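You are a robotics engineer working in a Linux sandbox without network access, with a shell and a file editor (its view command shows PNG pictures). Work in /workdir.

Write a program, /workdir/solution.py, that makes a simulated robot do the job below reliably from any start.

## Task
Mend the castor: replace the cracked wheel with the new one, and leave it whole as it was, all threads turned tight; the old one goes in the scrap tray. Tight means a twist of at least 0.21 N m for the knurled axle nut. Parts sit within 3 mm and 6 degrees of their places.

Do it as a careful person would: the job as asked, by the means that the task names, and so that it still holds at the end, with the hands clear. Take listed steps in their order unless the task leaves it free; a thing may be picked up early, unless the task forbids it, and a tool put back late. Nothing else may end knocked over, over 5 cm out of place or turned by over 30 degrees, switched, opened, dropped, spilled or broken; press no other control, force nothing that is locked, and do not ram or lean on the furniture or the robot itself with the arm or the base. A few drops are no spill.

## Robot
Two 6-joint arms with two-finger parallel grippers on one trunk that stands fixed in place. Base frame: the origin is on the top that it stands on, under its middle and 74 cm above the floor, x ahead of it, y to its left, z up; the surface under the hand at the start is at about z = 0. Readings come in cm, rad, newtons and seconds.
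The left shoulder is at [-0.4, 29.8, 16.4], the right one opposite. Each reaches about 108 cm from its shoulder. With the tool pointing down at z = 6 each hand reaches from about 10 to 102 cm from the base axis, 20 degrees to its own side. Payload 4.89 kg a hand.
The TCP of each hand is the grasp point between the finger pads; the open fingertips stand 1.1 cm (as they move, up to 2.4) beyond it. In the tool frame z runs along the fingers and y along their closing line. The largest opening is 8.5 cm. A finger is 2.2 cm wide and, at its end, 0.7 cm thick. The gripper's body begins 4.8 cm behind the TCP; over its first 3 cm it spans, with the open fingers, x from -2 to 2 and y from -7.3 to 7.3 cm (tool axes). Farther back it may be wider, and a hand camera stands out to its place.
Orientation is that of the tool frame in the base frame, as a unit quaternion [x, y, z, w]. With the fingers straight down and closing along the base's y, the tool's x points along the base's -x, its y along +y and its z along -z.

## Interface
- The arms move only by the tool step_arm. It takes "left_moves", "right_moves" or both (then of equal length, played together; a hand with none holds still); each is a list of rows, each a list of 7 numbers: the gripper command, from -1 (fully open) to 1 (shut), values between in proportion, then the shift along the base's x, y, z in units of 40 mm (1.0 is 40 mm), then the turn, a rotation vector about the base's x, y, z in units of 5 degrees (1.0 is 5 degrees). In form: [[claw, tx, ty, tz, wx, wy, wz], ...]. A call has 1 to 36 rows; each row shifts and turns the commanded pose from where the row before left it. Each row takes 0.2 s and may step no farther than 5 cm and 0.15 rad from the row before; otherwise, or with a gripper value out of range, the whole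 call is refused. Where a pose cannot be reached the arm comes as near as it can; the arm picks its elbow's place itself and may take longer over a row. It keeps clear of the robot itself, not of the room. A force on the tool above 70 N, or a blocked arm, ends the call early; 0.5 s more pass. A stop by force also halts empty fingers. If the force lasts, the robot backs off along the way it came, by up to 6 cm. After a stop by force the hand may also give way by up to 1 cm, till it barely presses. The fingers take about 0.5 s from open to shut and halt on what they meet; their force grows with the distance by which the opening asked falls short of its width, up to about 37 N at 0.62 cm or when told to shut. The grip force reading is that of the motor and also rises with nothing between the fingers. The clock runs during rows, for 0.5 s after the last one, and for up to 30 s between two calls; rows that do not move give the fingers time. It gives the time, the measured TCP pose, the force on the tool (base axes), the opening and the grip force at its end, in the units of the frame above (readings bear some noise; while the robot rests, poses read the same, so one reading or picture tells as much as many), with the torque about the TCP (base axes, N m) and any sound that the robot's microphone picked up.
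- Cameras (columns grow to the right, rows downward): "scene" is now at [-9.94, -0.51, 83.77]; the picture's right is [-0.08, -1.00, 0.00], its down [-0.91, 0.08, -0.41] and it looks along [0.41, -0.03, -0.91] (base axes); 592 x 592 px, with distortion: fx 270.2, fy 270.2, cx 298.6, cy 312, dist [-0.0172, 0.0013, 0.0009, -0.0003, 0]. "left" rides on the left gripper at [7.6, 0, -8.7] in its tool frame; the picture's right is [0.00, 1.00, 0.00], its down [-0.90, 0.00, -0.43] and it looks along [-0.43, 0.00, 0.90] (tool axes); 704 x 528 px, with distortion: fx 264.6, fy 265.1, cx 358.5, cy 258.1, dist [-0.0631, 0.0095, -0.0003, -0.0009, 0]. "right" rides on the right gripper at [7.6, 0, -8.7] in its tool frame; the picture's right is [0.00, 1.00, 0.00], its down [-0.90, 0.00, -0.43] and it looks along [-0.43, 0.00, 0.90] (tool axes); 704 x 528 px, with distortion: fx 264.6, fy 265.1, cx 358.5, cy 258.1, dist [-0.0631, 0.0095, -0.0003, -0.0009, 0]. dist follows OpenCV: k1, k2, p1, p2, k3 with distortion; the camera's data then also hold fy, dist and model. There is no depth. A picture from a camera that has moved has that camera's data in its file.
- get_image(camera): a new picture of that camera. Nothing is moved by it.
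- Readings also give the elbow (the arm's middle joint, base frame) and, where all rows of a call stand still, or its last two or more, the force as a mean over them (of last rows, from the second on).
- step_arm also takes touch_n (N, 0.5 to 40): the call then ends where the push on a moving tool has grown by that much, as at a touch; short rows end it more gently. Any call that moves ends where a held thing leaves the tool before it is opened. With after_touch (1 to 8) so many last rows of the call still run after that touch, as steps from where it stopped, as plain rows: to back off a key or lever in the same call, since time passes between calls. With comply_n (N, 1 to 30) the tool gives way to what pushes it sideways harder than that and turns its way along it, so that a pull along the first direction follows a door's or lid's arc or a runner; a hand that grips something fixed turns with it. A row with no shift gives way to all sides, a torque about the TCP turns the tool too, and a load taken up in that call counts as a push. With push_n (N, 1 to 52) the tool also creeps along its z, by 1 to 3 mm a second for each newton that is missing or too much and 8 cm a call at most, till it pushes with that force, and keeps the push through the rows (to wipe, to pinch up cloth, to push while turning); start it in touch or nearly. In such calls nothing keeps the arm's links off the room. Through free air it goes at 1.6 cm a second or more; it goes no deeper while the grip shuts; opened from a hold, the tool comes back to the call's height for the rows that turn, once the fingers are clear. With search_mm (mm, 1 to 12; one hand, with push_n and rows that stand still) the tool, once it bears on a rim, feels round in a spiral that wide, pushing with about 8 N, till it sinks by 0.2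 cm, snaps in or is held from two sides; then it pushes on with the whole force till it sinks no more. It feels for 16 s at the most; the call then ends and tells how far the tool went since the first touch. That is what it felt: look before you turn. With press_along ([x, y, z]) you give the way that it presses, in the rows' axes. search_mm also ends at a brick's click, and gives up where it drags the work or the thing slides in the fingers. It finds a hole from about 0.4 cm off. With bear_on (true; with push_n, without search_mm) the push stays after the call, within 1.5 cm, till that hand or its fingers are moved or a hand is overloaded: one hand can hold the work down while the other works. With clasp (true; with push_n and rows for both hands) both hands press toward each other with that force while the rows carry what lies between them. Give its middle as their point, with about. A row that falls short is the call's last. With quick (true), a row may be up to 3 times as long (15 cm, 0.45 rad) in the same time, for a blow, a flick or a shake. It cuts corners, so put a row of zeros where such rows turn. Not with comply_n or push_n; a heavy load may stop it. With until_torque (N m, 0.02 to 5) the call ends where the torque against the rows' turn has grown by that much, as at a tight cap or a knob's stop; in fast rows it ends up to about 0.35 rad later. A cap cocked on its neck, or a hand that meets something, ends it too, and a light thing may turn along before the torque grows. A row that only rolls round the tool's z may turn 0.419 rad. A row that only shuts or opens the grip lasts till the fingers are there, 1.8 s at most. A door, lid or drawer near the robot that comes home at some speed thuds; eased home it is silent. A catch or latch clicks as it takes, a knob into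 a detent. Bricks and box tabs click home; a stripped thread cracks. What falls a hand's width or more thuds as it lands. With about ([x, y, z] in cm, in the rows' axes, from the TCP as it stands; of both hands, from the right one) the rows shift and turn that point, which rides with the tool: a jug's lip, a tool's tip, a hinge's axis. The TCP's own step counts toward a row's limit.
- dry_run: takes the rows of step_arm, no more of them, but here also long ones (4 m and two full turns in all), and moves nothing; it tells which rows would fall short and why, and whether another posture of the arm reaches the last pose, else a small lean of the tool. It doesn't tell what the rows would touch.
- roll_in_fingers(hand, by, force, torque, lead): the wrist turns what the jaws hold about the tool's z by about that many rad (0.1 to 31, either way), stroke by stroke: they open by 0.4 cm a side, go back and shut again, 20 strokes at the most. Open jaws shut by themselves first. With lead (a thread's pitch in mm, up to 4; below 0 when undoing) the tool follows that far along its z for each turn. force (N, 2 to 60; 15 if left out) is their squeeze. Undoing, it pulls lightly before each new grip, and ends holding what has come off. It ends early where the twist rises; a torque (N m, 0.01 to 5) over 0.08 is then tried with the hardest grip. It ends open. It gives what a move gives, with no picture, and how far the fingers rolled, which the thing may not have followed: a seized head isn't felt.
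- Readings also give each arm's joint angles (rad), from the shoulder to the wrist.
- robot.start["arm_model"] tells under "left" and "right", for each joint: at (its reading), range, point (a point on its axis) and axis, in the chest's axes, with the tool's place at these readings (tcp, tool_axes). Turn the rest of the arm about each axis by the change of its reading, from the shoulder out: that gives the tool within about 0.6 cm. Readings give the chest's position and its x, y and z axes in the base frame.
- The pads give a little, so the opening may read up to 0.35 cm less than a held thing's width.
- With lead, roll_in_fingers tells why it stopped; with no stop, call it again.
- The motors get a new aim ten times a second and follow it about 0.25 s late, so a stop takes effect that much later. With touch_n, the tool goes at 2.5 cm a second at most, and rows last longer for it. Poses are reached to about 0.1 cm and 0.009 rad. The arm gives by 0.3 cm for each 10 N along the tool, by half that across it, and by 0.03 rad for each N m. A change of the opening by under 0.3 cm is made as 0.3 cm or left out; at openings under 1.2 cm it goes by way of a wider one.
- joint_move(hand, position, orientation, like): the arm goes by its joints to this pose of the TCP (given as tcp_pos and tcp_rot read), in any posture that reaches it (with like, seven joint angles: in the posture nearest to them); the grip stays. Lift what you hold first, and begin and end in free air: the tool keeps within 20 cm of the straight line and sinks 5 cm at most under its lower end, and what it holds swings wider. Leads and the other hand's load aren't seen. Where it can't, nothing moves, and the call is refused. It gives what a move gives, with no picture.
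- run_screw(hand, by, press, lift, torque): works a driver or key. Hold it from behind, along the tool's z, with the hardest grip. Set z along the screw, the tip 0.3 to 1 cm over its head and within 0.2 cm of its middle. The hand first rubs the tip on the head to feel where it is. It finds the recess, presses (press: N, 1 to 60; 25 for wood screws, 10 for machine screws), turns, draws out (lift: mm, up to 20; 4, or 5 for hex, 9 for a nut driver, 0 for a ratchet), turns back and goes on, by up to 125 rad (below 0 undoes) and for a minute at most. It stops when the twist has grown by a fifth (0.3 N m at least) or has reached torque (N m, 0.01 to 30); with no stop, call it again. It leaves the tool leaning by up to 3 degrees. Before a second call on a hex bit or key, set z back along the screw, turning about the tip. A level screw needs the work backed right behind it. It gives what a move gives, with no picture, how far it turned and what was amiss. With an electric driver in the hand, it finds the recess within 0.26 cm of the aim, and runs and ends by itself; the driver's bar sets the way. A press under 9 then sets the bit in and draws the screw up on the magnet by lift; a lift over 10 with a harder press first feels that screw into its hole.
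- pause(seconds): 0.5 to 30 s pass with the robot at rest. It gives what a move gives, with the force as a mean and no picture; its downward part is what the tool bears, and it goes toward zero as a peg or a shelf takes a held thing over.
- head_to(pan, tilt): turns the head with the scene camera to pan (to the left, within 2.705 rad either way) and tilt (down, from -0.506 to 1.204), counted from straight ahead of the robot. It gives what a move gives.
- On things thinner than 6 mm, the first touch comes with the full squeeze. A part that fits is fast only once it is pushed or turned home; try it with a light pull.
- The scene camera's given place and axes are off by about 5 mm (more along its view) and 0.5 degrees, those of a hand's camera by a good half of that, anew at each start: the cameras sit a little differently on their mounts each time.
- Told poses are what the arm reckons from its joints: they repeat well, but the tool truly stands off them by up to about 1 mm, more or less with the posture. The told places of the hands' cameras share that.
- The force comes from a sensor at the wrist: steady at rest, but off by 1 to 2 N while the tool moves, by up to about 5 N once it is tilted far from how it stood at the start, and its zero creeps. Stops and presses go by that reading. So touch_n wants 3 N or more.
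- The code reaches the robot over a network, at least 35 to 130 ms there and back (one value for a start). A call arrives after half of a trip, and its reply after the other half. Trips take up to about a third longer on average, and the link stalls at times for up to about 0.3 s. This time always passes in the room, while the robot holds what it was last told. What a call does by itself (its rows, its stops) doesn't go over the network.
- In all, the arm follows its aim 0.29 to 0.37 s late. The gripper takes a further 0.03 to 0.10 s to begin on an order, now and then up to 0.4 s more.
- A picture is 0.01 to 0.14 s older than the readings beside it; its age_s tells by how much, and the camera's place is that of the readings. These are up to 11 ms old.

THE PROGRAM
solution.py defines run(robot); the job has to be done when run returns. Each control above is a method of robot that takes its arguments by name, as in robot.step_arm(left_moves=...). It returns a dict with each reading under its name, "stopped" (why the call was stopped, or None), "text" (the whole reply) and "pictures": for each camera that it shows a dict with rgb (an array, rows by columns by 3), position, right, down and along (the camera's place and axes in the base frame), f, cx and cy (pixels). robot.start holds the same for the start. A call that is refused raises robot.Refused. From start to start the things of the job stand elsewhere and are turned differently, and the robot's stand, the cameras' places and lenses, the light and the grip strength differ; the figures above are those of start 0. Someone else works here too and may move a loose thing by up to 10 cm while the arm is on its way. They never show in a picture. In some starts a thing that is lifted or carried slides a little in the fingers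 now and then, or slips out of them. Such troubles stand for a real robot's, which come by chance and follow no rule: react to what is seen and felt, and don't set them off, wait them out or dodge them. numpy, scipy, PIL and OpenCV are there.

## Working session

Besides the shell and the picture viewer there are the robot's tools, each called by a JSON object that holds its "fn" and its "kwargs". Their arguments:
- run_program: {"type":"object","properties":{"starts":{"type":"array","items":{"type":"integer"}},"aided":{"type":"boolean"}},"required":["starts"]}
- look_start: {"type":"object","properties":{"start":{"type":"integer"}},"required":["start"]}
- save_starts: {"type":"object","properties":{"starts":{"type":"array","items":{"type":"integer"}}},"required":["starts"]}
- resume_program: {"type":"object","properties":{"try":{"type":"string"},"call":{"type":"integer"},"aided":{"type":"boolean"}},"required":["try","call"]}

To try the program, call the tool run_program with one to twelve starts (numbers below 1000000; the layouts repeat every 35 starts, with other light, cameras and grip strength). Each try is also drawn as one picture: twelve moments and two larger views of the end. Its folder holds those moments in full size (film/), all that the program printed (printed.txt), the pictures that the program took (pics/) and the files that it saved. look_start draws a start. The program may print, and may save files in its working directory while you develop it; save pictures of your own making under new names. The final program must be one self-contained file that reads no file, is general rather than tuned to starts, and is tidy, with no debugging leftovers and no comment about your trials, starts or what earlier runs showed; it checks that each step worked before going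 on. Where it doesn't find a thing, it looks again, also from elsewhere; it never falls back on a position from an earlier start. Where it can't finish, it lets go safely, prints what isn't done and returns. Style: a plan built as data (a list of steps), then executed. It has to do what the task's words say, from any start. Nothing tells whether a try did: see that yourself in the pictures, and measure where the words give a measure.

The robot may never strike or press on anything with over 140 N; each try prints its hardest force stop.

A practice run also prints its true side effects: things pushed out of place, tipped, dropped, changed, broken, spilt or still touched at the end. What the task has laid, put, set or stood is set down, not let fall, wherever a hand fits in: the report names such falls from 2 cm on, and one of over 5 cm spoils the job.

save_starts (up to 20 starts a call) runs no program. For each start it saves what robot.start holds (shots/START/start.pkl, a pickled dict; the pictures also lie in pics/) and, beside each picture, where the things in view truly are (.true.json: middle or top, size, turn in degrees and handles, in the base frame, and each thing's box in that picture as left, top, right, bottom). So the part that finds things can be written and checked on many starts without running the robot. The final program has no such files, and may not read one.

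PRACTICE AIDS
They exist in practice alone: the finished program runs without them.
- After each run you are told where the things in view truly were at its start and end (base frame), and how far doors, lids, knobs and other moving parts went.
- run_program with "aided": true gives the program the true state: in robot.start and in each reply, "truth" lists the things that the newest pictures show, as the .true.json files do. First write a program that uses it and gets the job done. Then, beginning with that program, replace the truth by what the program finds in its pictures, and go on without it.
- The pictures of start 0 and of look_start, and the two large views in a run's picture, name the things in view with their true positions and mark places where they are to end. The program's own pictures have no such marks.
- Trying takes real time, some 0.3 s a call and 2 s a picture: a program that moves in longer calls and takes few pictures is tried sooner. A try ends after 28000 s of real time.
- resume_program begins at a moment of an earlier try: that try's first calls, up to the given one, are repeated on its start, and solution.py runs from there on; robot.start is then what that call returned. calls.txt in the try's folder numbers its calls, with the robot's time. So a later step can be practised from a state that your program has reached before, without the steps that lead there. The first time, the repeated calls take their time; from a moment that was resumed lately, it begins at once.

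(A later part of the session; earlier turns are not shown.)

```bash
cd /workdir && sed -n 381,709p src/60_job.py; cat src/70_plan.py
```

```text
        self.arm.settle(at_height(hand, max(hand[2, 3] + part.height - part.bite, AXLE_TIP) + 0.5))
        self.lower_round(part, hand)

    def take_off(self, part):
        self.reach_round(part, yaw_of(part.where) + (self.arm.sign * np.pi / 2 if part.bite < 0.15 else 0))
        self.grip(part)
        self.draw_off()

    def draw_off(self):
        if self.arm.feel_to_height(AXLE_TIP + 0.8 + self.held.grip[2, 3], step=0.5, force=15):
            raise Trouble(f"the {self.held.name} sticks on the axle")
        self.arm.go_to_height(CRUISE)
        self.check_hold()

    def best_grip(self, part):
        """A square grip if there is room for one, else the next best: the hand's pose and the width."""
        grips = [grip for grip in part.grips(self.yaws_at(part.where[:3, 3], 32))
                 if not any(alike(grip[1], bad) for bad in self.bad_grips)]
        for (square, width), group in itertools.groupby(grips, lambda grip: (grip[0] < 0.06, grip[2])):
            try:
                return self.best_pose([hand for _, hand, _ in group], width + PLAY, part, 1.5 if square else 0.5), width
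            except Trouble:
                continue
        part.place = "lost"
        self.bad_grips.clear()
        raise Trouble(f"the hand can't get at the {part.name}")

    def look_again(self, part):
        """Measures a part on the table anew; gives how it has moved."""
        view = self.look()
        where = self.locate(part, view)
        if where is None:
            part.place = "lost"
            raise Trouble(f"the {part.name} isn't where it was")
        moved, part.where = where @ inverse(part.where), where
        self.table.note(view, self.things())
        return moved

    def pick_up(self, part):
        hand, width = self.best_grip(part)
        self.open_for(width)
        self.travel(at_height(hand @ level(0, 0, APPROACH), CRUISE))
        if part.place == "table":
            for back in (4, part.height - part.bite + 1.1):
                before, hand = hand, self.look_again(part) @ hand
                if not alike(hand, before):
                    raise Trouble(f"the {part.name} has moved")
                self.arm.move(hand @ level(0, 0, back))
            self.arm.settle(hand @ level(0, 0, part.height - part.bite + 0.5))
        self.bad_grips.append(hand)
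        astray = part.place == "astray"
        if astray and self.arm.feel(hand @ level(0, 0, APPROACH), step=0.5):
            part.place = "lost"
            raise Trouble(f"the hand met something on its way to the {part.name}")
        self.lower_round(part, hand)
        self.grip(part)
        if (self.arm.feel(self.arm.aim @ level(0, 0, 3), step=0.5, force=12)
                or astray and self.arm.feel_to_height(CRUISE, step=0.5, force=12)):
            raise Trouble(f"the {part.name} is caught")
        self.bad_grips.clear()
        self.arm.go_to_height(CRUISE)
        self.check_hold()

    def take(self, part):
        """Gets a part into the hand from wherever it is."""
        if part.place == "lost":
            self.find(part)
        if part.place in ("seat", "axle"):
            (self.unscrew if part.name == "nut" else self.take_off)(part)
        elif part.place != "hand":
            self.pick_up(part)

    def take_square(self, part):
        """Takes a part; one that lies askew in the hand is put down and taken afresh."""
        for _ in range(4):
            self.take(part)
            if self.holds_square():
                return
            self.put_on_table(part)
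        raise Trouble(f"the {part.name} doesn't come to lie square in the hand")

    # ------------------------------------------------------------ putting a part somewhere

    def set_down(self, where, place):
        """Lowers the held part until it stands, lets go of it and sees that it lies there."""
        hand, part = self.hand_for(where), self.held
        self.arm.move(raised(hand, 5.5))
        touched = (self.arm.feel_to_height(hand[2, 3] + 0.8, step=0.5)
                   or self.arm.feel_to_height(hand[2, 3] - 1.0, step=0.15))
        if not touched or self.arm.hand[2, 3] - hand[2, 3] > 0.9:
            self.hold_seen = False
            raise Trouble(f"the {part.name} didn't come to stand where it should")
        self.let_go("lost", where)
        self.arm.go_to_height(CRUISE)
        where, share = self.refine(part, self.look(), where)
        if share < 0.5:
            raise Trouble(f"the {part.name} isn't seen where it was put")
        part.place, part.where = place, where

    def stances(self):
        """Poses of the hand in which the held part meets the table; first those that leave it low and foot down."""
        part, found = self.held, []
        fingers = gripper_shape(round(self.width + PLAY, 1)).surface
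        fingers = fingers[fingers[:, 2] < 0]
        for lean, aside in itertools.product(np.arange(-1.0, 1.5, 0.05), (0, 0.3, -0.3, 0.6, -0.6)):
            hand = pose(turn=(aside, 0, 0)) @ leaning(lean)
            where = hand @ self.in_hand
            hand = raised(hand, -min(part.lowest(where), carry(hand, fingers)[:, 2].min() + 0.15))
            middle = carry(hand @ self.in_hand, part.shape.surface).mean(axis=0)
            foot_up = part.overturned is not None and where[2, 2] < 0.4
            found.append((middle[2] + 10 * foot_up + 0.1 * abs(lean) + 0.5 * abs(aside), level(*-middle[:2], 0) @ hand))
        return [hand for _, hand in sorted(found, key=lambda entry: entry[0])]

    def ease_down(self, place):
        """Sets down a part that is held askew, so that it comes to lie as near to upright as the hand can lean."""
        part = self.held
        hands = (level(*place, yaw) @ stance for stance in self.stances() for yaw in self.yaws_at(place, 16))
        hand = self.best_pose(hands, self.width + PLAY, wanted=1.0)
        self.travel(at_height(hand @ level(0, 0, APPROACH), CRUISE))
        if not (self.arm.feel(raised(hand, 1.0), step=0.5) or self.arm.feel_to_height(hand[2, 3] - 1.0, step=0.15)):
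            raise Trouble(f"the {part.name} didn't meet the table")
        self.let_go("lost", self.arm.hand @ self.in_hand)
        self.arm.move(self.arm.aim @ level(0, 0, APPROACH))
        self.arm.go_to_height(CRUISE)
        self.find(part)

    def free_places(self, part):
        """Poses for a part on bare table with room round them, the handiest first."""
        grips = self.table.cells[::2, ::2].reshape(-1, 3)
        reach = np.hypot(*(grips[:, :2] - self.arm.base).T)
        grips = grips[(reach > 29) & (reach < 68) & (grips[:, 0] > 14)]
        turned = level(0, 0, 0, yaw_of(self.castor)) @ level(-part.grip_x, 0, 0)
        footprint = np.vstack([np.zeros(3), carry(turned, part.shape.points[::8])])
        clear, from_high = self.table.room(self.things(), grips[:, None] + footprint)
        cost = np.hypot(*(grips[:, :2] - self.castor[:2, 3]).T)
        cost += 6 * np.maximum(5.5 - clear.min(axis=1), 0)
        cost += 5 * np.maximum((15 if part.is_round else 20) - from_high[:, 0], 0)
        usable = (clear.min(axis=1) > 3) & (from_high[:, 0] > 11)
        return [level(*grip) @ turned for grip in grips[usable][cost[usable].argsort()]]

    def is_bare(self, view, part, where):
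        around = np.mgrid[-2:2.1:1, -2:2.1:1, 0:1].reshape(3, -1).T
        points = (carry(where, part.shape.points[::8] * (1, 1, 0))[:, None] + around).reshape(-1, 3)
        points = points[view.sees(points, self.things())]
        return (view.likeness("table", points) < 0.3).sum() <= 0.01 * len(points)

    def put_on_table(self, part):
        first = len(self.bad_places)
        for where in self.free_places(part):
            if len(self.bad_places) > first + 10:
                break
            if any(distance(where, other) < 6 for other in self.bad_places):
                continue
            self.bad_places.append(where)
            hand = self.hand_for(where) if self.holds_square() else where @ part.grip
            if self.gap([raised(hand, 1.0)], part.width + PLAY) > 0.5 and self.arm.reaches(self.route(hand)):
                self.travel(at_height(hand, CRUISE))
                self.check_hold()
                if self.is_bare(self.look(), part, where):
                    if self.holds_square():
                        self.set_down(where, "table")
                    else:
                        self.ease_down(carry(where, part.shape.surface).mean(axis=0) * (1, 1, 0))
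                    return self.bad_places.clear()
        raise Trouble(f"there is no free place for the {part.name}")

    def lay_aside(self, part):
        if part.place == "lost":
            self.find(part)
        for _ in range(4):
            if part.place == "table":
                return
            self.take(part)
            self.put_on_table(part)
        raise Trouble(f"the {part.name} doesn't come to lie upright on the table")

    def bring_square(self, hand):
        """Carries the held part to above this pose of the hand, and sees that it hasn't slid."""
        self.travel(at_height(hand, CRUISE))
        self.check_hold()
        if not self.holds_square():
            raise Trouble(f"the {self.held.name} has slid in the fingers")

    def scrap(self, part):
        self.take_square(part)
        spots = [(self.tray.where @ level(x, y, 0.4) @ part.grip)[:3, 3]
                 for x, y in itertools.product((0, -1.3, 1.3), repeat=2)]
        hand = self.best_pose([level(*spot, yaw) for spot in spots for yaw in self.yaws_at(spot, 12)],
                              part.width + PLAY, wanted=1.5)
        self.bring_square(hand)
        where = self.locate(self.tray, self.look())
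        if where is None:
            self.hunt(self.tray)
            raise Trouble("the scrap tray wasn't where it had been")
        moved, self.tray.where = (where - self.tray.where)[:2, 3], where
        if np.hypot(*moved) > 1.5:
            raise Trouble("the scrap tray has moved")
        self.set_down(level(*(hand[:2, 3] + moved), 0.4, yaw_of(hand)), "tray")

    def thread_on(self, part, depth, yaw):
        """Brings the held part over the axle and lowers it until its foot is at this height."""
        goal = level(*self.castor[:2, 3], depth, yaw)
        self.bring_square(self.hand_for(goal))
        self.arm.settle(raised(self.hand_for(goal), AXLE_TIP + 0.5 - depth))
        for x, y, turn in NUDGES:
            hand = self.hand_for(goal @ level(x, y, 0, turn))
            self.arm.move(at_height(hand, self.arm.aim[2, 3]))
            if not self.arm.feel_to_height(hand[2, 3] - 0.7, force=6):
                break
            if self.arm.hand[2, 3] - hand[2, 3] < 0.35:
                return
            self.arm.move(raised(self.arm.aim, 0.4))
        self.draw_off()
        self.put_on_table(part)
        part.place = "lost"
        raise Trouble(f"the {part.name} didn't go down the axle")

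    def leave_on_seat(self, part):
        self.let_go("lost", self.seat(part))
        self.arm.go_to_height(CRUISE)
        if not self.shows_on_seat(part, [self.look()]):
            raise Trouble(f"the {part.name} isn't seen on its seat")
        part.place = "seat"

    def fit(self, part):
        if part.place == "lost":
            self.find(part)
        if part.place != "seat":
            self.take_square(part)
            self.thread_on(part, part.seat, yaw_of(self.castor))
            self.leave_on_seat(part)

    # ------------------------------------------------------------ the thread

    def turn_nut(self, nut, angle, **options):
        """One stroke, in which the hand gives way to the nut's travel; tells whether the twist ended it."""
        travel = max(angle / (2 * np.pi) * PITCH, nut.seat + nut.grip[2, 3] - 0.2 - self.arm.aim[2, 3])
        self.arm.move(raised(self.arm.aim, travel / 2))
        seated = self.arm.roll(angle, **options)
        if not seated:
            self.arm.move(raised(self.arm.aim, travel / 2))
            nut.where = raised(nut.where, travel)
        return seated

    def nut_is_loose(self):
        """A light pull, which a nut on its thread doesn't follow."""
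        before = self.arm.aim
        if not self.arm.feel(raised(before, 0.7), step=0.1, force=5):
            return True
        self.arm.move(before)
        return False

    def regrip(self, nut, roll):
        self.let_go("axle", nut.where)
        self.arm.roll(roll - self.arm.polar(self.arm.aim)[3])
        self.grip(nut)

    def unscrew(self, nut):
        self.reach_round(nut, yaw_of(self.arm.rolled(self.castor, -STROKE / 2)))
        self.grip(nut)
        for _ in range(12):
            self.turn_nut(nut, STROKE)
            if self.nut_is_loose():
                return self.draw_off()
            self.regrip(nut, -STROKE / 2)
        raise Trouble("the nut doesn't come off")

    def screw_on(self, nut):
        """Starts the nut on its thread and runs it half way down."""
        self.take_square(nut)
        self.thread_on(nut, AXLE_TIP - 0.2, yaw_of(self.arm.rolled(self.castor, STROKE / 2)))
        nut.where = at_height(self.castor, AXLE_TIP - 0.2)
        self.arm.move(raised(self.arm.aim, -0.1))
        self.turn_nut(nut, -STROKE, until_torque=0.15)
        if self.nut_is_loose():
            raise Trouble("the nut didn't take the thread")
        for _ in range(3):
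            self.regrip(nut, STROKE / 2)
            self.turn_nut(nut, -STROKE, until_torque=0.15)
        self.let_go("axle", nut.where)

    def turn_home(self):
        """Turns in small steps until the twist is ample or the fingers have slid; tells whether the nut is tight."""
        twists = [0.0]
        while len(twists) < 30 and min(twists[-2:]) < 2 * TIGHT:
            self.arm.roll(-0.04)
            twists.append(self.arm.reading("torque")[2])
        return np.minimum(twists[1:], twists[:-1]).max() > 1.4 * TIGHT

    def tighten(self, nut):
        if nut.place == "lost":
            self.find(nut)
            if nut.place != "seat":
                self.screw_on(nut)
        self.reach_round(nut, yaw_of(self.arm.rolled(self.castor, STROKE / 2)))
        self.grip(nut)
        for _ in range(12):
            if self.turn_nut(nut, -STROKE, per_row=0.1, until_torque=0.12):
                self.regrip(nut, 1.0)
                if self.turn_home():
                    return self.leave_on_seat(nut)
            self.regrip(nut, STROKE / 2)
        raise Trouble("the nut doesn't get tight")

    # ------------------------------------------------------------ ends, good or bad

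    def recover(self):
        """After trouble: sees whether the part is still in the hand, and lifts the hand clear."""
        self.arm.rest()
        self.arm.aim = start = self.arm.hand
        if self.held and self.jaws_empty():
            self.held.place, self.held.where, self.held = "lost", start @ self.in_hand, None
        if start[2, 3] < CRUISE - 1 and self.arm.feel_to_height(CRUISE, step=0.5, force=12) and self.held:
            self.arm.move(start)
            self.let_go("lost", start @ self.in_hand)
            self.arm.go_to_height(CRUISE)

    def withdraw(self):
        self.arm.go_to_height(HIGH)

    def put_down(self):
        if self.held:
            self.put_on_table(self.held)

    def lower_and_open(self):
        if self.held:
            self.arm.feel_to_height(0, step=0.5)
            self.let_go("lost", self.arm.hand @ self.in_hand)
            self.arm.go_to_height(CRUISE)


# ---------------------------------------------------------------- the plan

@dataclass
class Step:
    words: str
    action: Callable
    part: str = None


ABOVE_THE_WHEEL = ["washer", "fork plate", "thread guard", "outer wheel", "brake block"]

PLAN = [
    Step("find the castor", Job.find_castor),
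    Step("park the other arm", Job.park_other_arm),
    Step("find the new wheel and the scrap tray", Job.survey),
    Step("measure the castor", Job.measure_castor),
    *[Step(f"take off the {name}", Job.lay_aside, name) for name in ["nut", *ABOVE_THE_WHEEL]],
    Step("put the cracked wheel in the scrap tray", Job.scrap, "cracked wheel"),
    *[Step(f"fit the {name}", Job.fit, name) for name in ["new wheel", *ABOVE_THE_WHEEL[::-1]]],
    Step("screw on the nut", Job.screw_on, "nut"),
    Step("tighten the nut", Job.tighten, "nut"),
    Step("lift the hand clear", Job.withdraw),
]

GIVING_UP = [
    Step("lift the hand off the work", Job.recover),
    Step("put what is in the hand on the table", Job.put_down),
    Step("let go where the hand is", Job.lower_and_open),
]

TRIES = 14


def carry_out(job, step):
    """Tries a step until it works; tells whether it did."""
    for attempt in range(TRIES):
        try:
            if attempt and job.arm:
                job.recover()
            step.action(job, *([job.parts[step.part]] if step.part else []))
            return True
        except (Trouble, ValueError, job.robot.Refused) as trouble:
            print(f"Trouble in the step '{step.words}': {trouble}")
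    return False


def run(robot):
    job = Job(robot)
    for index, step in enumerate(PLAN):
        if not carry_out(job, step):
            for last_step in GIVING_UP if job.arm else []:
                carry_out(job, last_step)
            print("Not done:", "; ".join(step.words for step in PLAN[index:]))
            return
    print("The castor is mended.")
```

```bash
cd /workdir && cat src/50_arm.py src/30_view.py; cat build.sh; ls dev
```

```text
# ---------------------------------------------------------------- an arm

class Arm:
    FLIP = pose(turn=(0, np.pi, 0))
    WRIST_OFFSET = 13.3      # of the hand from the plane in which the arm folds
    TIGHTEST_FOLD = 15.0     # least distance from the shoulder to the wrist
    ROLL_LIMIT = 2.9

    def __init__(self, robot, side):
        self.robot, self.side = robot, side
        self.sign = 1 if side == "left" else -1
        self.state = robot.start
        self.shoulder = np.add(robot.start["arm_model"][side]["point"][0], robot.start["chest position"])
        self.base = self.shoulder[:2]
        self.mount = self.table_colour = None
        self.mount_correction = np.zeros(6)
        self.claw = -1.0
        self.aim = self.hand

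    def reading(self, name):
        return np.array(self.state[f"{self.side}_{name}"], float)

    @property
    def hand(self):
        return pose(self.reading("tcp_pos"), Rotation.from_quat(self.reading("tcp_rot")).as_rotvec()) @ self.FLIP

    @property
    def opening(self):
        return float(self.reading("opening"))

    def rest(self, seconds=0.5):
        self.state = self.robot.pause(seconds=seconds)

    def look(self):
        """A view from the hand's camera, which is taken to be fixed to the hand."""
        self.rest()
        picture = self.robot.get_image(camera=self.side)["pictures"][self.side]
        if self.mount is None:
            self.mount = inverse(self.hand) @ told_pose(picture)
        view = View(picture, self.hand @ self.mount, self.mount_correction, self.table_colour,
                    [(gripper_shape(self.opening), self.hand)])
        self.table_colour = view.table_colour
        return view

    def polar(self, hand):
        """A pose as the arm's heading, the reach, the height and the wrist's roll."""
        x, y = hand[:2, 3] - self.base
        reach = max(np.hypot(x, y), self.WRIST_OFFSET)
        heading = np.arctan2(y, x) + self.sign * np.arcsin(self.WRIST_OFFSET / reach)
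        return np.array([heading, reach, hand[2, 3], wrap(yaw_of(hand) - heading)])

    def from_polar(self, heading, reach, z, roll):
        bearing = heading - self.sign * np.arcsin(self.WRIST_OFFSET / reach)
        return level(*(self.base + reach * np.array([np.cos(bearing), np.sin(bearing)])), z, heading + roll)

    def rolled(self, hand, roll):
        """The same place with the wrist at this roll."""
        return level(*hand[:3, 3], self.polar(hand)[0] + np.clip(roll, -self.ROLL_LIMIT, self.ROLL_LIMIT))

    def arc(self, start, goal, count=10):
        """Poses that lead round the arm's base and keep the wrist within its range."""
        first, last = (np.r_[self.polar(end), slant_of(end)] for end in (start, goal))
        return [self.from_polar(*between[:4]) @ pose(turn=between[4:])
                for between in np.linspace(first, last, count + 1)[1:-1]] + [goal]

    def wrist(self, hand):
        """The joint at the end of the forearm, in the hand's plane, and the way from there to the forearm."""
        last = carry(hand, (0, 0, 24.2))
        sideways = self.sign * level(0, 0, 0, self.polar(level(*last))[0])[:3, 1]
        link = self.sign * np.cross(sideways, hand[:3, 2])
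        return last - 10 * link / np.linalg.norm(link), sideways

    def body(self, hand, opening):
        """Points all over the hand and the joints behind it."""
        joint, sideways = self.wrist(hand)
        return np.vstack([carry(hand, hand_points(round(opening, 1))), joint + JOINT, joint + 12.7 * sideways + JOINT])

    def room_to_fold(self, hand):
        """How much nearer to the shoulder the wrist could come."""
        joint, sideways = self.wrist(hand)
        return np.linalg.norm(np.cross(joint - self.shoulder, sideways)) - self.TIGHTEST_FOLD

    def rows(self, poses, step=4.0, turn=0.14):
        rows, here = [], self.aim
        for there in poses:
            shift, spin = (there - here)[:3, 3], turn_of(there @ inverse(here))
            count = int(max(np.linalg.norm(shift) / step, np.linalg.norm(spin) / turn)) + 1
            rows += [[self.claw, *(shift / 4 / count).tolist(), *(np.degrees(spin) / 5 / count).tolist()]] * count
            here = there
        return rows

    def play(self, rows, goal, **options):
        """Runs rows that lead to the goal; tells whether the touch or twist that options ask for ended them."""
        for first in range(0, len(rows), 36):
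            self.state = self.robot.step_arm(**{f"{self.side}_moves": rows[first:first + 36]}, **options)
            why = self.state["stopped"]
            if why:
                way = (goal - self.aim)[:3, 3]
                share = (self.hand - self.aim)[:3, 3] @ way / max(way @ way, 1e-9)
                self.aim = level(*(share * way)) @ self.aim if "row's line" in why else self.hand
                if options and "asked" in why:
                    return True
                raise Trouble(why)
        self.aim = goal
        return False

    def move(self, *poses):
        for way in (poses, poses[-1:]):
            self.play(self.rows(way), way[-1])
            if np.linalg.norm((self.hand - self.aim)[:3, 3]) < 0.5:
                return
            self.aim = self.hand
        raise Trouble("the arm fell short of its aim")

    def go_to_height(self, z):
        self.move(at_height(self.aim, z))

    def feel(self, goal, step=0.2, force=4.0):
        """Moves slowly; tells whether the hand touched something on the way."""
        return self.play(self.rows([goal], step), goal, touch_n=force)

    def feel_to_height(self, z, step=0.2, force=4.0):
        return self.feel(at_height(self.aim, z), step, force)

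    def settle(self, goal):
        """Comes down to a pose in stages, and makes up for their mean error in the last."""
        errors = []
        for above in (0.9, 0.6, 0.3):
            self.move(raised(goal, above))
            error = inverse(self.aim) @ self.hand
            errors.append([error[:3, 3], turn_of(error)])
        self.aim = self.aim @ pose(*0.75 * np.mean(errors, axis=0))
        self.move(goal)

    def roll(self, angle, per_row=0.4, **options):
        count = int(abs(angle) / per_row) + 1
        spin = np.degrees(self.aim[:3, 2] * angle / count) / 5
        return self.play([[self.claw, 0.0, 0.0, 0.0, *spin.tolist()]] * count,
                         self.aim @ level(0, 0, 0, angle), **options)

    def jaws(self, opening):
        self.claw = float(np.clip(1 - opening / 4.25, -1, 1))
        self.play([[self.claw] + [0.0] * 6] * 2, self.aim)

    def reaches(self, poses):
        rows = self.rows(poses, step=60, turn=1.5)
        return "every row is in reach" in self.robot.dry_run(**{f"{self.side}_moves": rows})["text"]


# ---------------------------------------------------------------- pictures

# Least and most greenness, warmth and lightness (logarithmic), counted from the table's colour.
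COLOURS = {
    "table": ((-0.085, -0.07, -1.4), (0.12, 0.07, 0.7)),
    "grey": ((-0.25, -0.09, -1.0), (-0.085, 0.09, 1.2)),
    "steel": ((-0.25, -0.09, -1.0), (-0.075, 0.11, 1.2)),
    "black": ((-0.30, -0.12, -3.0), (-0.07, 0.12, -0.35)),
    "brass": ((-0.16, 0.11, -0.9), (0.25, 0.65, 1.0)),
    "brown": ((-0.22, 0.10, -1.4), (0.03, 0.45, 0.3)),
    "yellow": ((0.05, 0.38, -1.4), (1.40, 1.90, 0.8)),
    "red": ((-1.20, 0.25, -1.5), (-0.25, 1.20, 0.6)),
    "blue": ((-0.50, -0.80, -1.8), (0.00, -0.13, 0.6)),
}
COLOUR_BLUR = np.array([0.03, 0.04, 0.2])


def told_pose(picture):
    axes = np.stack([picture["right"], picture["down"], picture["along"]], axis=1)
    return pose(picture["position"], Rotation.from_matrix(axes).as_rotvec())


class View:
    """One picture, the camera's nominal pose and its correction, and the table's colour in that camera."""

    def __init__(self, picture, nominal, correction, table_colour=None, blockers=()):
        self.rgb = np.asarray(picture["rgb"])[:, :, :3].astype(np.float32)
        self.nominal, self.correction = nominal, correction
        self.focal = np.array([picture["f"], picture.get("fy", picture["f"])])
        self.centre = np.array([picture["cx"], picture["cy"]])
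        self.dist = np.asarray(picture.get("dist", np.zeros(5)), float)
        self.blockers = blockers
        self._slopes = {}
        red, green, blue = np.log(cv2.GaussianBlur(self.rgb, (0, 0), 0.9) + 4).transpose(2, 0, 1)
        self.colours = np.dstack([green - (red + blue) / 2, (red - blue) / 2, (red + green + blue) / 3])
        self.table_colour = self._commonest_green() if table_colour is None else table_colour

    def _commonest_green(self):
        ahead = np.mgrid[5:70, -45:45, 0:1].reshape(3, -1).T
        colours = sample(self.colours, self.project(ahead[self.sees(ahead)]))
        alike = np.abs(colours[::10, None, :2] - colours[:, :2]).max(axis=2) < 0.035
        best = (alike @ (np.clip(colours[:, 0] - 0.05, 0, 0.12) * (colours[:, 2] > 3.9))).argmax()
        return np.median(colours[alike[best]], axis=0)

    @property
    def camera(self):
        return self.nominal @ pose(self.correction[:3], self.correction[3:])

    def project(self, points):
        """Pixels of points; those behind the camera or far aside land outside the picture."""
        local = carry(inverse(self.camera), points)
        depth = np.maximum(local[..., 2], 1e-3)
        x, y = local[..., 0] / depth, local[..., 1] / depth
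        k1, k2, p1, p2, k3 = self.dist
        r2 = np.minimum(x * x + y * y, 4.0)
        radial = 1 + r2 * (k1 + r2 * (k2 + r2 * k3))
        bent = np.stack([x * radial + 2 * p1 * x * y + p2 * (r2 + 2 * x * x),
                         y * radial + p1 * (r2 + 2 * y * y) + 2 * p2 * x * y], axis=-1)
        return np.where(r2[..., None] < 4.0, bent * self.focal + self.centre, -1e3)

    def inside(self, pixels, margin=3):
        size = np.array(self.rgb.shape[1::-1])
        return ((pixels >= margin) & (pixels < size - 1 - margin)).all(axis=-1)

    def sees(self, points, blockers=()):
        """Which points are in the picture and hidden neither by the gripper nor by the blockers."""
        seen = self.inside(self.project(points))
        for shape, where in [*self.blockers, *blockers]:
            back = inverse(where)
            seen &= ~shape.hides(carry(back, points), carry(back, self.camera[:3, 3]))
        return seen

    def likeness(self, colour, points):
        """From 0 to 1, how much the picture has this colour at the points."""
        low, high = COLOURS[colour]
        found = sample(self.colours, self.project(points)) - self.table_colour
        return np.clip(0.5 + np.minimum(found - low, high - found) / COLOUR_BLUR, 0, 1).prod(axis=-1)

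    def edge_strength(self, pixels, normals, blur):
        """The picture's slope across the given directions, over all three colours."""
        if blur not in self._slopes:
            smooth = cv2.GaussianBlur(np.log(self.rgb + 40), (0, 0), blur)
            self._slopes[blur] = [cv2.Sobel(smooth, cv2.CV_32F, *d) * blur / 8 for d in ((1, 0), (0, 1))]
        dx, dy = (sample(slope, pixels) for slope in self._slopes[blur])
        return np.sqrt(((dx * normals[..., :1] + dy * normals[..., 1:]) ** 2).mean(axis=-1))


def sample(image, pixels):
    """Bilinear values of an image at pixels of any array shape; zero outside it."""
    flat = pixels.reshape(-1, 2).astype(np.float32)
    padded = np.vstack([flat, np.zeros((-len(flat) % 1024 or 1024, 2), np.float32)]).reshape(-1, 1024, 2)
    values = cv2.remap(image, padded, None, cv2.INTER_LINEAR)
    return values.reshape(-1, *image.shape[2:])[:len(flat)].reshape(*pixels.shape[:-1], *image.shape[2:])


def across(directions):
    """Unit normals to directions in a picture."""
    return directions[..., ::-1] * (1, -1) / (np.linalg.norm(directions, axis=-1, keepdims=True) + 1e-12)


def outline(view, shape, where, blockers=()):
    """The shape's visible edge points (in its own frame), with their pixels and normals."""
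    points = carry(where, shape.points)
    facing = ((carry(inverse(where), view.camera[:3, 3]) - shape.points) * shape.facings).sum(axis=1) >= 0
    seen = facing & view.sees(points, [(shape, where), *blockers])
    pixels = view.project(points[seen])
    ahead = view.project(carry(where, (shape.points + 0.02 * shape.tangents)[seen]))
    return shape.points[seen], pixels, across(ahead - pixels)


def best_shift(view, pixels, normals, span):
    """The shift, by up to span pixels, that lays an outline best on the picture's edges."""
    shifts = np.mgrid[-span:span + 1:1.5, -span:span + 1:1.5].reshape(2, -1).T
    skip = len(pixels) // 250 + 1
    strength = view.edge_strength(pixels[::skip] + shifts[:, None], normals[::skip], 1.3)
    merit = (strength / (strength + 0.05)).sum(axis=1) * (1 - 0.1 * (shifts ** 2).sum(axis=1) / span ** 2)
    return shifts[merit.argmax()]


def match_edges(view, shape, where, reach, blockers=(), span=0):
    """Looks across each visible edge point for the picture's edge, up to reach pixels off."""
    points, pixels, normals = outline(view, shape, where, blockers)
    if span:
        pixels = pixels + best_shift(view, pixels, normals, span)
    offsets = np.arange(-reach - 0.5, reach + 0.75, 0.5)
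    strength = view.edge_strength(pixels[:, None] + offsets[:, None] * normals[:, None], normals[:, None],
                                  0.8 if reach <= 3 else 1.3)
    before, here, after = strength[:, :-2], strength[:, 1:-1], strength[:, 2:]
    merit = np.where((here >= before) & (here > after), here / (here + 0.04), 0.0)
    best = (merit * np.exp(-0.5 * (offsets[1:-1] / (0.7 * reach)) ** 2)).argmax(axis=1)
    before, here, after, merit = (a[np.arange(len(best)), best] for a in (before, here, after, merit))
    offset = offsets[1:-1][best] + 0.25 * np.clip((before - after) / (before - 2 * here + after - 1e-9), -1, 1)
    weight = np.where(merit > 0, here ** 2 / (here ** 2 + 0.02 ** 2), 0.0)
    return points, pixels + offset[:, None] * normals, normals, weight, offset


def agreement(shape, views, where, blockers=(), reach=2):
    """The share of the shape's visible edge points that the pictures bear out."""
    matches = [match_edges(view, shape, where, reach, blockers) for view in views]
    borne = np.concatenate([weight * (np.abs(offset) < reach - 1.1) for *_, weight, offset in matches])
    return float(borne.mean()) if len(borne) >= 20 else 0.0


def about(where, pivot):
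    """A placing that shifts and turns a shape freely about a pivot in its frame."""
    return lambda values: where @ pivot @ pose(values[:3], values[3:]) @ inverse(pivot)


def align(shape, views, placing, spread, span=12, blockers=()):
    """Least-squares fit of a shape's edges to pictures in which it lies up to span pixels off.

    placing(values) gives the shape's pose; the values start at zero and are held there as weakly
    as spread says. Returns the pose and its agreement with the pictures.
    """
    values, spread = np.zeros(len(spread)), np.array(spread, float)

    def matched(reach, within=0):
        where = placing(values)
        return [match_edges(view, shape, where, reach, blockers, within) for view in views]

    def errors(scaled, matches, softness):
        parts, where = [scaled], placing(scaled * spread)
        for view, (points, targets, normals, weight, _) in zip(views, matches):
            error = ((view.project(carry(where, points)) - targets) * normals).sum(axis=1)
            parts.append(np.sign(error) * softness * np.sqrt(weight * np.log1p((error / softness) ** 2)))
        return np.concatenate(parts)

    for reach, within, softness in ((5, span, 4.0), (5, 0, 1.2), (4, 0, 1.0), (3, 0, 0.7), (2, 0, 0.5), (2, 0, 0.5)):
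        values = spread * optimize.least_squares(errors, values / spread, args=(matched(reach, within), softness),
                                                 max_nfev=12).x
    return placing(values), agreement(shape, views, placing(values), blockers)


def colour_fit(shape, views, where, blockers=(), surroundings=True):
    """From 0 to 1, how well the pictures have the shape's colours where they should show."""
    found = {}
    for (colour, points), view in itertools.product(shape.facing_up(where), views):
        if surroundings or colour != "table":
            seen = view.sees(carry(where, points) + 0.15 * UP, [(shape, where), *blockers])
            found.setdefault(colour, []).extend(view.likeness(colour, carry(where, points))[seen])
    return float(np.prod([np.mean(values or [0.7]) for values in found.values()]) ** (1 / len(found)))


def search(shape, views, middle, radius, yaws=(0.0,), step=0.4, count=3):
    """The likeliest places of a shape on the table, judged by its colours: (merit, pose), best first."""
    inner = int(radius / step)
    rim = int(max(np.hypot(*points[:, :2].T).max() for _, points in shape.patches) / step) + 2
    axis = np.arange(-inner - rim, inner + rim + 1) * step
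    plane = np.stack(np.meshgrid(middle[0] + axis, middle[1] + axis, [0.0], indexing="ij"), -1).reshape(-1, 3)
    totals = {colour: 0.0 for colour, _ in shape.patches}
    for colour, points in shape.patches:
        cells = plane + points[0, 2] * UP
        seen = np.array([view.sees(cells) for view in views])
        likeness = (seen * [view.likeness(colour, cells) for view in views]).sum(axis=0)
        likeness = np.where(seen.any(axis=0), likeness / np.maximum(seen.sum(axis=0), 1), 0.25)
        likeness = likeness.reshape(len(axis), -1).astype(np.float32)
        corners = [np.round(carry(level(0, 0, 0, yaw), points)[:, :2] / step).astype(int) + rim for yaw in yaws]
        totals[colour] += np.array([sum(likeness[i:i + 2 * inner + 1, j:j + 2 * inner + 1] for i, j in turned)
                                    for turned in corners])
    shares = [total / sum(len(p) for c, p in shape.patches if c == colour) for colour, total in totals.items()]
    merit = np.prod(shares, axis=0) ** (1 / len(shares))
    best = ndimage.gaussian_filter(merit.max(axis=0), 1.0)
    peaks = np.argwhere((best == ndimage.maximum_filter(best, int(5 / step))) & (best > 0.3))
    peaks = sorted(peaks, key=lambda peak: -best[tuple(peak)])[:count]
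    return [(float(best[i, j]), level(middle[0] + axis[i + rim], middle[1] + axis[j + rim], 0,
                                      yaws[merit[:, i, j].argmax()])) for i, j in peaks]
#!/bin/bash
cd /workdir
if [ $# = 0 ]; then cat src/*.py > solution.py; else cat src/*.py dev/harness.py "$@" > solution.py; fi
python3 -m py_compile solution.py && wc -l solution.py
an.py
base.py
cases.py
col1.py
crop.py
d1.py
d2.py
d3.py
d4.py
d5.py
d6.py
d7.py
d8.py
d9.py
e1.py
e2.py
e3.py
e4.py
e5.py
ed.py
ev.py
feat.py
harness.py
m1.py
m2.py
m3.py
m4.py
main1.py
none.py
ortho.py
r.py
refine.py
sheet.py
t_scene.py
util.py
x1.py
x2.py
```

```bash
cd /workdir && cat dev/harness.py dev/util.py dev/ed.py; cut -c1-220 runs/037_start114/log.txt | grep -v -i "align" | tail -120
```

```text
# ================================================================ dev harness
import pickle, time, traceback, os, builtins
np.set_printoptions(precision=3, suppress=True, linewidth=220)
_LOG=[]
def log(*a):
    if not _LOG: _LOG.append(open('log.txt','w'))
    builtins.print(*a,file=_LOG[0],flush=True)
def print(*a):
    log('>>>',*a); builtins.print(' '.join(map(str,a))[:130])
class Spy:
    """Logs each call."""
    def __init__(s, robot): s.r=robot; s.start=robot.start; s.n=0; s.Refused=robot.Refused; s.side='right'; s.shots=[]; s.tag=''; s.last=robot.start; s.truth={}
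    def __getattr__(s, name):
        if name.startswith('__'): raise AttributeError(name)
        f=getattr(s.r,name)
        def call(**kw):
            s.n+=1
            L=f(**kw)
            for k in kw:
                if k.endswith('_moves'): s.side=k[:-6]
            h=s.side
            for t in L.get('truth') or []: s.truth[t['name']]=t
            if name=='get_image':
                c=kw['camera']; pic=dict(L['pictures'][c]); hh=c if c!='scene' else h
                pic['rgb']=np.asarray(pic['rgb'])[:,:,:3].astype(np.uint8)
                s.shots.append(dict(tag=f'{s.n} {s.tag}',cam=c,pic=pic,p=s.last[hh+'_tcp_pos'],q=s.last[hh+'_tcp_rot'],opening=s.last[hh+'_opening'],truth=L.get('truth')))
                log(f'  #{s.n} image {c} (shot {len(s.shots)-1})')
            elif name=='dry_run':
                if 'every row is in reach' not in L['text']: log(f'  #{s.n} dry',L['text'][:200].replace('\n',' '))
            else:
                s.last=L
                T=pose(L[h+'_tcp_pos'],Rotation.from_quat(L[h+'_tcp_rot']).as_rotvec())@Arm.FLIP
                extra=[l[:150] for l in L['text'].split('\n') if l and not l.startswith(('stops so','stopped','t:','left','right','chest','head','truth'))]
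                opts={k:v for k,v in kw.items() if not k.endswith('_moves')}
                if name!='pause': log(f"  #{s.n} t{L['t']:.0f} {h[0]}{len(kw.get(h+'_moves',[]))}",opts or '',L[h+'_tcp_pos'],f'y{yaw_of(T):.3f} t{tilt_of(T):.3f} F',L[h+'_ft_force'],'Tz',L[h+'_torque'][2],'o',L[h+'_opening'],(L['stopped'] or '').split('): ')[-1][:40],extra or '')
            return L
        return call
_align=align
def align(shape,views,placing,spread,*a,**k):
    first=placing(np.zeros(len(spread))); w,q=_align(shape,views,placing,spread,*a,**k); d=inverse(first)@w
    log('     align',w[:3,3],f'yaw {yaw_of(w):.3f} tilt {tilt_of(w):.3f} agree {q:.2f} change',d[:3,3],turn_of(d))
    return w,q
_search=search
def search(*a,**k):
    f=_search(*a,**k); log('     search',[(round(m,2),np.round(w[:2,3],1).tolist()) for m,w in f]); return f
_colour_fit=colour_fit
def colour_fit(*a,**k):
    f=_colour_fit(*a,**k); log(f'     colours {f:.2f}'); return f
def freeze(o,seen):
    if isinstance(o,Spy): return ('robot',)
    if type(o).__name__ in ('Job','Arm','Table','Part','Shape','Sighting'):
        if id(o) in seen: return ('ref',id(o))
        seen[id(o)]=1
        return ('obj',id(o),type(o).__name__,{k:freeze(v,seen) for k,v in o.__dict__.items() if k not in('first_views','state')})
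    if isinstance(o,dict): return ('dict',{k:freeze(v,seen) for k,v in o.items()})
    if isinstance(o,list): return ('list',[freeze(v,seen) for v in o])
    if isinstance(o,tuple): return ('tuple',[freeze(v,seen) for v in o])
    return ('raw',o.copy() if isinstance(o,np.ndarray) else o)
def thaw(f,spy,seen):
    k=f[0]
    if k=='robot': return spy
    if k=='ref': return seen[f[1]]
    if k=='obj':
        o=object.__new__(globals()[f[2]]); seen[f[1]]=o
        for a,v in f[3].items(): o.__dict__[a]=thaw(v,spy,seen)
        if f[2]=='Arm': o.state=spy.start; o.__dict__.setdefault('shoulder',np.r_[o.base,16.4])
        if f[2]=='Table' and 'unknown' not in o.__dict__:
            o.covered&=~o.bare; o.unknown=None
        if f[2]=='Job':
            for a,v in dict(sightings=[],bad_grips=[],width=0.0,hold_seen=False,rounds=0).items(): o.__dict__.setdefault(a,v)
            o.__dict__.pop('inspections',None)
            if 'beliefs' not in o.__dict__: o.beliefs,o.sightings=[],[]
            for n,p in make_parts().items():
                p.place,p.where=o.parts[n].place,o.parts[n].where
                o.parts[n].__dict__.update(p.__dict__)
            if o.table.unknown is None:
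                t=o.table; t.covered&=spatial.cKDTree(surfaces(o.things())[:,:2]).query(t.cells[...,:2])[0]>2.5
                t.unknown=spatial.cKDTree(t.cells[ndimage.binary_opening(t.covered,np.ones((3,3)))][:,:2])
        return o
    if k=='dict': return {a:thaw(v,spy,seen) for a,v in f[1].items()}
    if k=='list': return [thaw(v,spy,seen) for v in f[1]]
    if k=='tuple': return tuple(thaw(v,spy,seen) for v in f[1])
    return f[1]
def tr(spy,*names):
    for n,t in spy.truth.items():
        if any(k in n for k in names): log('     TRUTH',n,t.get('centre') or t.get('top'),'yaw',t.get('yaw'),'tilt',t.get('tilt'),t.get('foot_top_z'))
STATES={}; CUR=[0]
def mark(job,what):
    spy=job.robot; log('STATE',what,'after call',spy.n); STATES[spy.n]=(CUR[0],what,freeze(job,{}))
def wrap_method(name,before=None,after=None):
    f=getattr(Job,name)
    def g(job,*a,**k):
        if before: before(job,*a)
        try: return f(job,*a,**k)
        finally:
            if after: after(job,*a)
    setattr(Job,name,g)
def _held(job,*a):
    if job.held: off=job.in_hand@job.held.grip; log('     in hand',off[:3,3],turn_of(off)); tr(job.robot,job.held.name)
def _found(job,part,*a):
    tr(job.robot,part.name); t=[t for n,t in job.robot.truth.items() if part.name in n]
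    print('inspect',part.name,part.place,np.round(carry(part.where,(part.shape.surface.min(0)+part.shape.surface.max(0))/2),1),f'{np.degrees(tilt_of(part.where)):.0f}','true',t and (t[0]['centre'],t[0]['tilt']))
wrap_method('check_hold',after=_held); wrap_method('leave_on_seat',after=lambda j,p,*a:tr(j.robot,p.name))
wrap_method('recover',before=lambda j:mark(j,'recover')); wrap_method('views_round',before=lambda j,*a:mark(j,'inspect')); wrap_method('find',after=_found)
_find_fallen=find_fallen
def find_fallen(part,views,*a,**k):
    n=_LOG[0].tell() if _LOG else 0; r=_find_fallen(part,views,*a,**k); log('     FALLEN',len(views),[(s.sure,int(s.support),np.round(s.where[:3,3],1).tolist(),int(np.degrees(tilt_of(s.where)))) for s in r[:4]]); return r
_best_grip=Job.best_grip
def _bg(job,part):
    t=time.process_time(); h,w=_best_grip(job,part); log('     GRIP',h[:3,3],f'yaw {yaw_of(h):.2f} slant',slant_of(h),'width',w,f'{time.process_time()-t:.1f}s'); return h,w
Job.best_grip=_bg
wrap_method('let_go',before=lambda j,*a:log('     LETGO slant',slant_of(j.arm.hand),'part tilt %.2f'%tilt_of(j.arm.hand@j.in_hand),'lowest %.2f'%j.held.lowest(j.arm.hand@j.in_hand)))
_carry_out=carry_out
def carry_out(job,step):
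    if step in PLAN: CUR[0]=PLAN.index(step)
    job.robot.tag=step.words; mark(job,f'STEP {CUR[0]} {step.words}')
    return _carry_out(job,step)
def resumed(robot,run,call):
    import glob
    spy=Spy(robot); i,what,f=pickle.load(open(glob.glob(f'/workdir/runs/{run}/states.pkl')[0],'rb'))[call]
    job=thaw(f,spy,{}); spy.side=job.arm.side; spy.n=call
    job.arm.rest()
    for a in job.arms.values(): a.state=job.arm.state
    return spy,job,i,what
def dump(spy):
    pickle.dump(spy.shots,open('shots.pkl','wb')); pickle.dump(STATES,open('states.pkl','wb'))
_run=run
def run(robot):
    spy=Spy(robot)
    try: _run(spy)
    except Exception: log(traceback.format_exc()); builtins.print(traceback.format_exc()[-500:])
    finally: dump(spy)
def go_on(robot,run,call,upto=99,prepare=None):
    spy,job,i,what=resumed(robot,run,call)
    for k in ('bad_places',): job.__dict__.setdefault(k,[])
    for p in job.parts.values():
        if p.place=='axle' and abs(p.where[2,3]-p.seat)<0.05: p.place='seat'
    try:
        if prepare: prepare(job)
        if what=='recover': job.recover()
        for step in PLAN[i:upto+1]:
            if not carry_out(job,step): print('FAILED',step.words); break
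        tr(spy,'')
    except Exception: log(traceback.format_exc()); builtins.print(traceback.format_exc()[-500:])
    finally: dump(spy)
import pickle,glob,sys,json,time
import numpy as np, cv2
from scipy.spatial.transform import Rotation
def load_src(upto='90'):
    g=sys.modules[__name__].__dict__
    exec(compile(''.join(open(f).read() for f in sorted(glob.glob('/workdir/src/*.py')) if f.split('/')[-1][:2]<upto),'src','exec'),g); return g
load_src()
np.set_printoptions(precision=3,suppress=True,linewidth=220)
def shots(run): return pickle.load(open(glob.glob(f'/workdir/runs/{run}/shots.pkl')[0],'rb'))
def hand_of(s): return pose(s["p"],Rotation.from_quat(s["q"]).as_rotvec())@Arm.FLIP
def mkview(s,arm=None,colour=None,mount=None,corr=None):
    if s.get('cam')=='scene': return View(s['pic'],told_pose(s['pic']),np.zeros(6))
    T=hand_of(s)
    if arm is not None: mount,corr,colour=arm.mount,arm.mount_correction,arm.table_colour
    v=View(s['pic'],told_pose(s['pic']) if mount is None else T@mount,np.zeros(6) if corr is None else corr,colour,[(gripper_shape(s['opening']),T)]); v.tool=T
    return v
def job_of(run,call=None):
    g=sys.modules[__name__].__dict__; src=open('/workdir/dev/harness.py').read()
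    exec(src[src.index('def thaw'):src.index('def tr(')],g)
    st=pickle.load(open(glob.glob(f'/workdir/runs/{run}/states.pkl')[0],'rb'))
    class S: start={}
    return thaw(st[max(st) if call is None else call][-1],S,{})
def rectify(v,where,xs,ys,z,res=40,grid=True):
    X,Y=np.meshgrid(np.arange(xs[0],xs[1],1/res),np.arange(ys[1],ys[0],-1/res))
    px=v.project(carry(where,np.stack([X,Y,X*0+z],-1))).astype(np.float32)
    im=np.clip(cv2.remap(v.rgb,px,None,cv2.INTER_CUBIC),0,255).astype(np.uint8)
    if grid:
        for x in range(int(np.ceil(xs[0])),int(xs[1])+1):
            c=int((x-xs[0])*res); im[::4,min(c,im.shape[1]-1)]=(255,0,255); cv2.putText(im,str(x),(c+2,12),0,0.45,(255,255,0),1)
        for y in range(int(np.ceil(ys[0])),int(ys[1])+1):
            r=int((ys[1]-y)*res); im[min(r,im.shape[0]-1),::4]=(255,0,255); cv2.putText(im,str(y),(2,r-2),0,0.45,(255,255,0),1)
    return im
def overlay(v,shape,where,size=400,tag='',blockers=(),pad=12):
    _,px,_=outline(v,shape,where,blockers); al=v.project(carry(where,shape.points)); al=al[v.inside(al)]
    if not len(al): al=np.array([[0,0],[700,500.]])
    c=(al.min(0)+al.max(0))/2; h=(al.max(0)-al.min(0)).max()/2+pad; k=size/(2*h)
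    M=np.array([[k,0,-k*(c[0]-h)],[0,k,-k*(c[1]-h)]]); im=np.clip(cv2.warpAffine(v.rgb,M,(size,size),flags=cv2.INTER_CUBIC),0,255).astype(np.uint8)
    for p in (px-c+h)*k: cv2.circle(im,(int(p[0]*16),int(p[1]*16)),14,(255,0,255),-1,cv2.LINE_AA,4)
    cv2.putText(im,tag,(3,14),0,0.5,(255,255,0),1); return im
def tile(ims,out='/tmp/a.png',W=2000):
    w=max(i.shape[1] for i in ims);h=max(i.shape[0] for i in ims); cols=min(len(ims),max(1,W//w)); M=np.zeros((-(-len(ims)//cols)*h,cols*w,3),np.uint8)
    for k,i in enumerate(ims): M[(k//cols)*h:(k//cols)*h+i.shape[0],(k%cols)*w:(k%cols)*w+i.shape[1]]=i
    cv2.imwrite(out,M[:,:,::-1])
import re
def sub(path,old,new,count=1):
    path='/workdir/src/'+[f for f in sorted(__import__('os').listdir('/workdir/src')) if f.startswith(path)][0]
    s=open(path).read(); assert s.count(old)>=1,(path,old); open(path,'w').write(s.replace(old,new) if count==0 else s.replace(old,new,count))
def method(path,name,new):
    path='/workdir/src/'+[f for f in sorted(__import__('os').listdir('/workdir/src')) if f.startswith(path)][0]
    s=open(path).read(); a=s.index(f'\n    def {name}(')+1
    m=re.search(r'\n\n(    def |    # ---|    @|\n|$)',s[a:]); b=a+m.start() if m else len(s.rstrip('\n'))
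    open(path,'w').write(s[:a]+new.strip('\n')+s[b:] if new else s[:a]+s[b+2:])
def function(path,name,new):
    path='/workdir/src/'+[f for f in sorted(__import__('os').listdir('/workdir/src')) if f.startswith(path)][0]
    s=open(path).read(); a=s.index(f'\ndef {name}(')+1
    m=re.search(r'\n\n\n',s[a:]); b=a+m.start() if m else len(s.rstrip('\n'))
    open(path,'w').write(s[:a]+new.strip('\n')+s[b:] if new else s[:a]+s[b+3:])
     colours 1.00
     colours 1.00
     colours 0.67
     colours 1.00
     colours 0.67
     colours 0.88
     colours 0.80
     colours 0.96
     colours 0.87
     colours 0.77
     colours 0.86
     colours 0.71
     colours 0.76
     colours 0.92
     colours 0.86
     colours 1.00
     colours 1.00
     colours 1.00
     colours 1.00
     colours 1.00
     colours 1.00
     colours 1.00
     colours 0.99
     colours 1.00
     colours 0.99
     colours 1.00
     colours 1.00
     colours 1.00
     colours 1.00
     FALLEN 3 []
  #1130 t2497 r26  [10.69, 3.79, 31.94] y1.179 t0.004 F [1.5, 0.3, -0.3] Tz 0.01 o 8.48  
  #1132 image right (shot 207)
     colours 1.00
     colours 1.00
     colours 1.00
     colours 1.00
     colours 1.00
     colours 1.00
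     colours 1.00
     colours 1.00
     colours 1.00
     colours 1.00
     colours 1.00
     colours 1.00
     colours 1.00
     colours 1.00
     colours 1.00
     colours 1.00
     colours 0.80
     colours 0.80
     colours 1.00
     colours 1.00
     colours 1.00
     colours 0.94
     colours 1.00
     colours 1.00
     colours 1.00
     colours 1.00
     colours 1.00
     colours 1.00
     FALLEN 1 [(True, 45, [27.9, 10.2, 1.3], 89), (True, 45, [28.3, 9.9, 1.3], 90), (True, 42, [67.2, -9.5, 1.1], 54), (True, 35, [68.2, -10.9, 1.1], 54)]
STATE inspect after call 1132
  #1134 t2509 r20  [28.03, 10.2, 31.98] y-1.165 t0.008 F [0.5, -0.2, -0.9] Tz -0.02 o 8.48  
  #1136 image right (shot 208)
  #1138 t2515 r18  [28.0, 10.25, 31.94] y0.934 t0.003 F [1.2, -0.5, -0.4] Tz 0.02 o 8.48  
  #1140 image right (shot 209)
  #1142 t2520 r18  [27.99, 10.23, 31.95] y3.034 t0.002 F [1.2, -0.4, -0.4] Tz 0.01 o 8.48  
  #1144 image right (shot 210)
     colours 1.00
     colours 1.00
     colours 0.67
     colours 1.00
     colours 0.68
     colours 1.00
     colours 1.00
     colours 1.00
     colours 1.00
     colours 1.00
     colours 0.68
     colours 0.89
     colours 0.78
     colours 0.89
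     colours 0.83
     colours 1.00
     colours 1.00
     colours 1.00
     colours 1.00
     colours 1.00
     colours 1.00
     colours 0.90
     colours 0.89
     colours 0.91
     colours 0.88
     colours 0.93
     colours 0.94
     colours 0.90
     colours 0.94
     FALLEN 3 [(True, 102, [33.8, 5.0, 1.3], 89), (True, 61, [36.7, 2.8, 1.3], 90), (False, 105, [37.0, 6.9, 1.3], 89), (False, 104, [37.3, 7.3, 1.3], 90)]
     TRUTH thick washer [35.3, -13.1, 1.1] yaw 97.0 tilt 0 [0.8, 1.3]
>>> inspect washer astray [33.7  4.8  1.3] 90 true ([35.3, -13.1, 1.1], 0)
     GRIP [33.43   4.541  3.688] yaw 0.88 slant [-0.  -0.4 -0. ] width 2.65 0.5s
  #1146 t2533 r2  [27.99, 10.23, 31.95] y3.034 t0.002 F [1.1, 0.0, -0.3] Tz 0.01 o 3.96  
  #1147 t2538 r20  [32.24, 3.1, 31.98] y0.878 t0.397 F [2.0, -0.2, -0.5] Tz 0.09 o 3.96  
  #1148 t2540 r4  [32.18, 3.05, 17.97] y0.879 t0.398 F [2.6, -0.2, -0.9] Tz 0.1 o 3.96  
  #1149 t2544 r20 {'touch_n': 4.0} [32.23, 3.04, 8.14] y0.879 t0.398 F [1.9, 0.0, -0.4] Tz 0.08 o 3.96  
  #1150 t2552 r36 {'touch_n': 4.0} [32.95, 4.1, 4.97] y0.879 t0.398 F [2.6, -0.5, -0.3] Tz 0.12 o 3.96  
  #1151 t2556 r18 {'touch_n': 4.0} [33.14, 4.42, 4.05] y0.878 t0.397 F [2.1, 0.0, -0.5] Tz 0.1 o 3.96 the force on the tool changed by as much 
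  #1152 t2556 r1  [33.06, 4.31, 4.28] y0.879 t0.398 F [1.9, 0.1, -0.5] Tz 0.06 o 3.96  
>>> Trouble in the step 'take off the washer': the fingers didn't get down round the washer
>>> FAILED take off the washer
     TRUTH new wheel [48.2, -19.5, 1.4] yaw -50.0 tilt 0 [0.0, 2.8]
     TRUTH brake block [29.1, -14.7, 6.0] yaw -45.0 tilt 0 [4.9, 7.0]
     TRUTH outer wheel [28.3, -15.6, 7.7] yaw -45.0 tilt 0 [6.2, 9.1]
     TRUTH thread guard [28.3, -15.6, 8.8] yaw -45.0 tilt 0 [8.3, 9.3]
     TRUTH fork plate [31.0, -12.8, 10.2] yaw -45.0 tilt 0 [9.4, 11.0]
     TRUTH thick washer [35.3, -13.1, 1.1] yaw 97.0 tilt 0 [0.8, 1.3]
     TRUTH knurled axle nut [37.0, -34.1, 0.8] yaw 43.0 tilt 0 [0.0, 1.6]
     TRUTH cracked wheel [28.3, -15.6, 4.3] yaw -45.0 tilt 0 [2.9, 5.7]
     TRUTH scrap tray [8.1, 13.1, 2.0] yaw -45.0 tilt 0 [0.0, 4.0]
     TRUTH leaflet [50.0, 5.1, 13.3] yaw -37.0 tilt 0 [0.0, 26.5]
```

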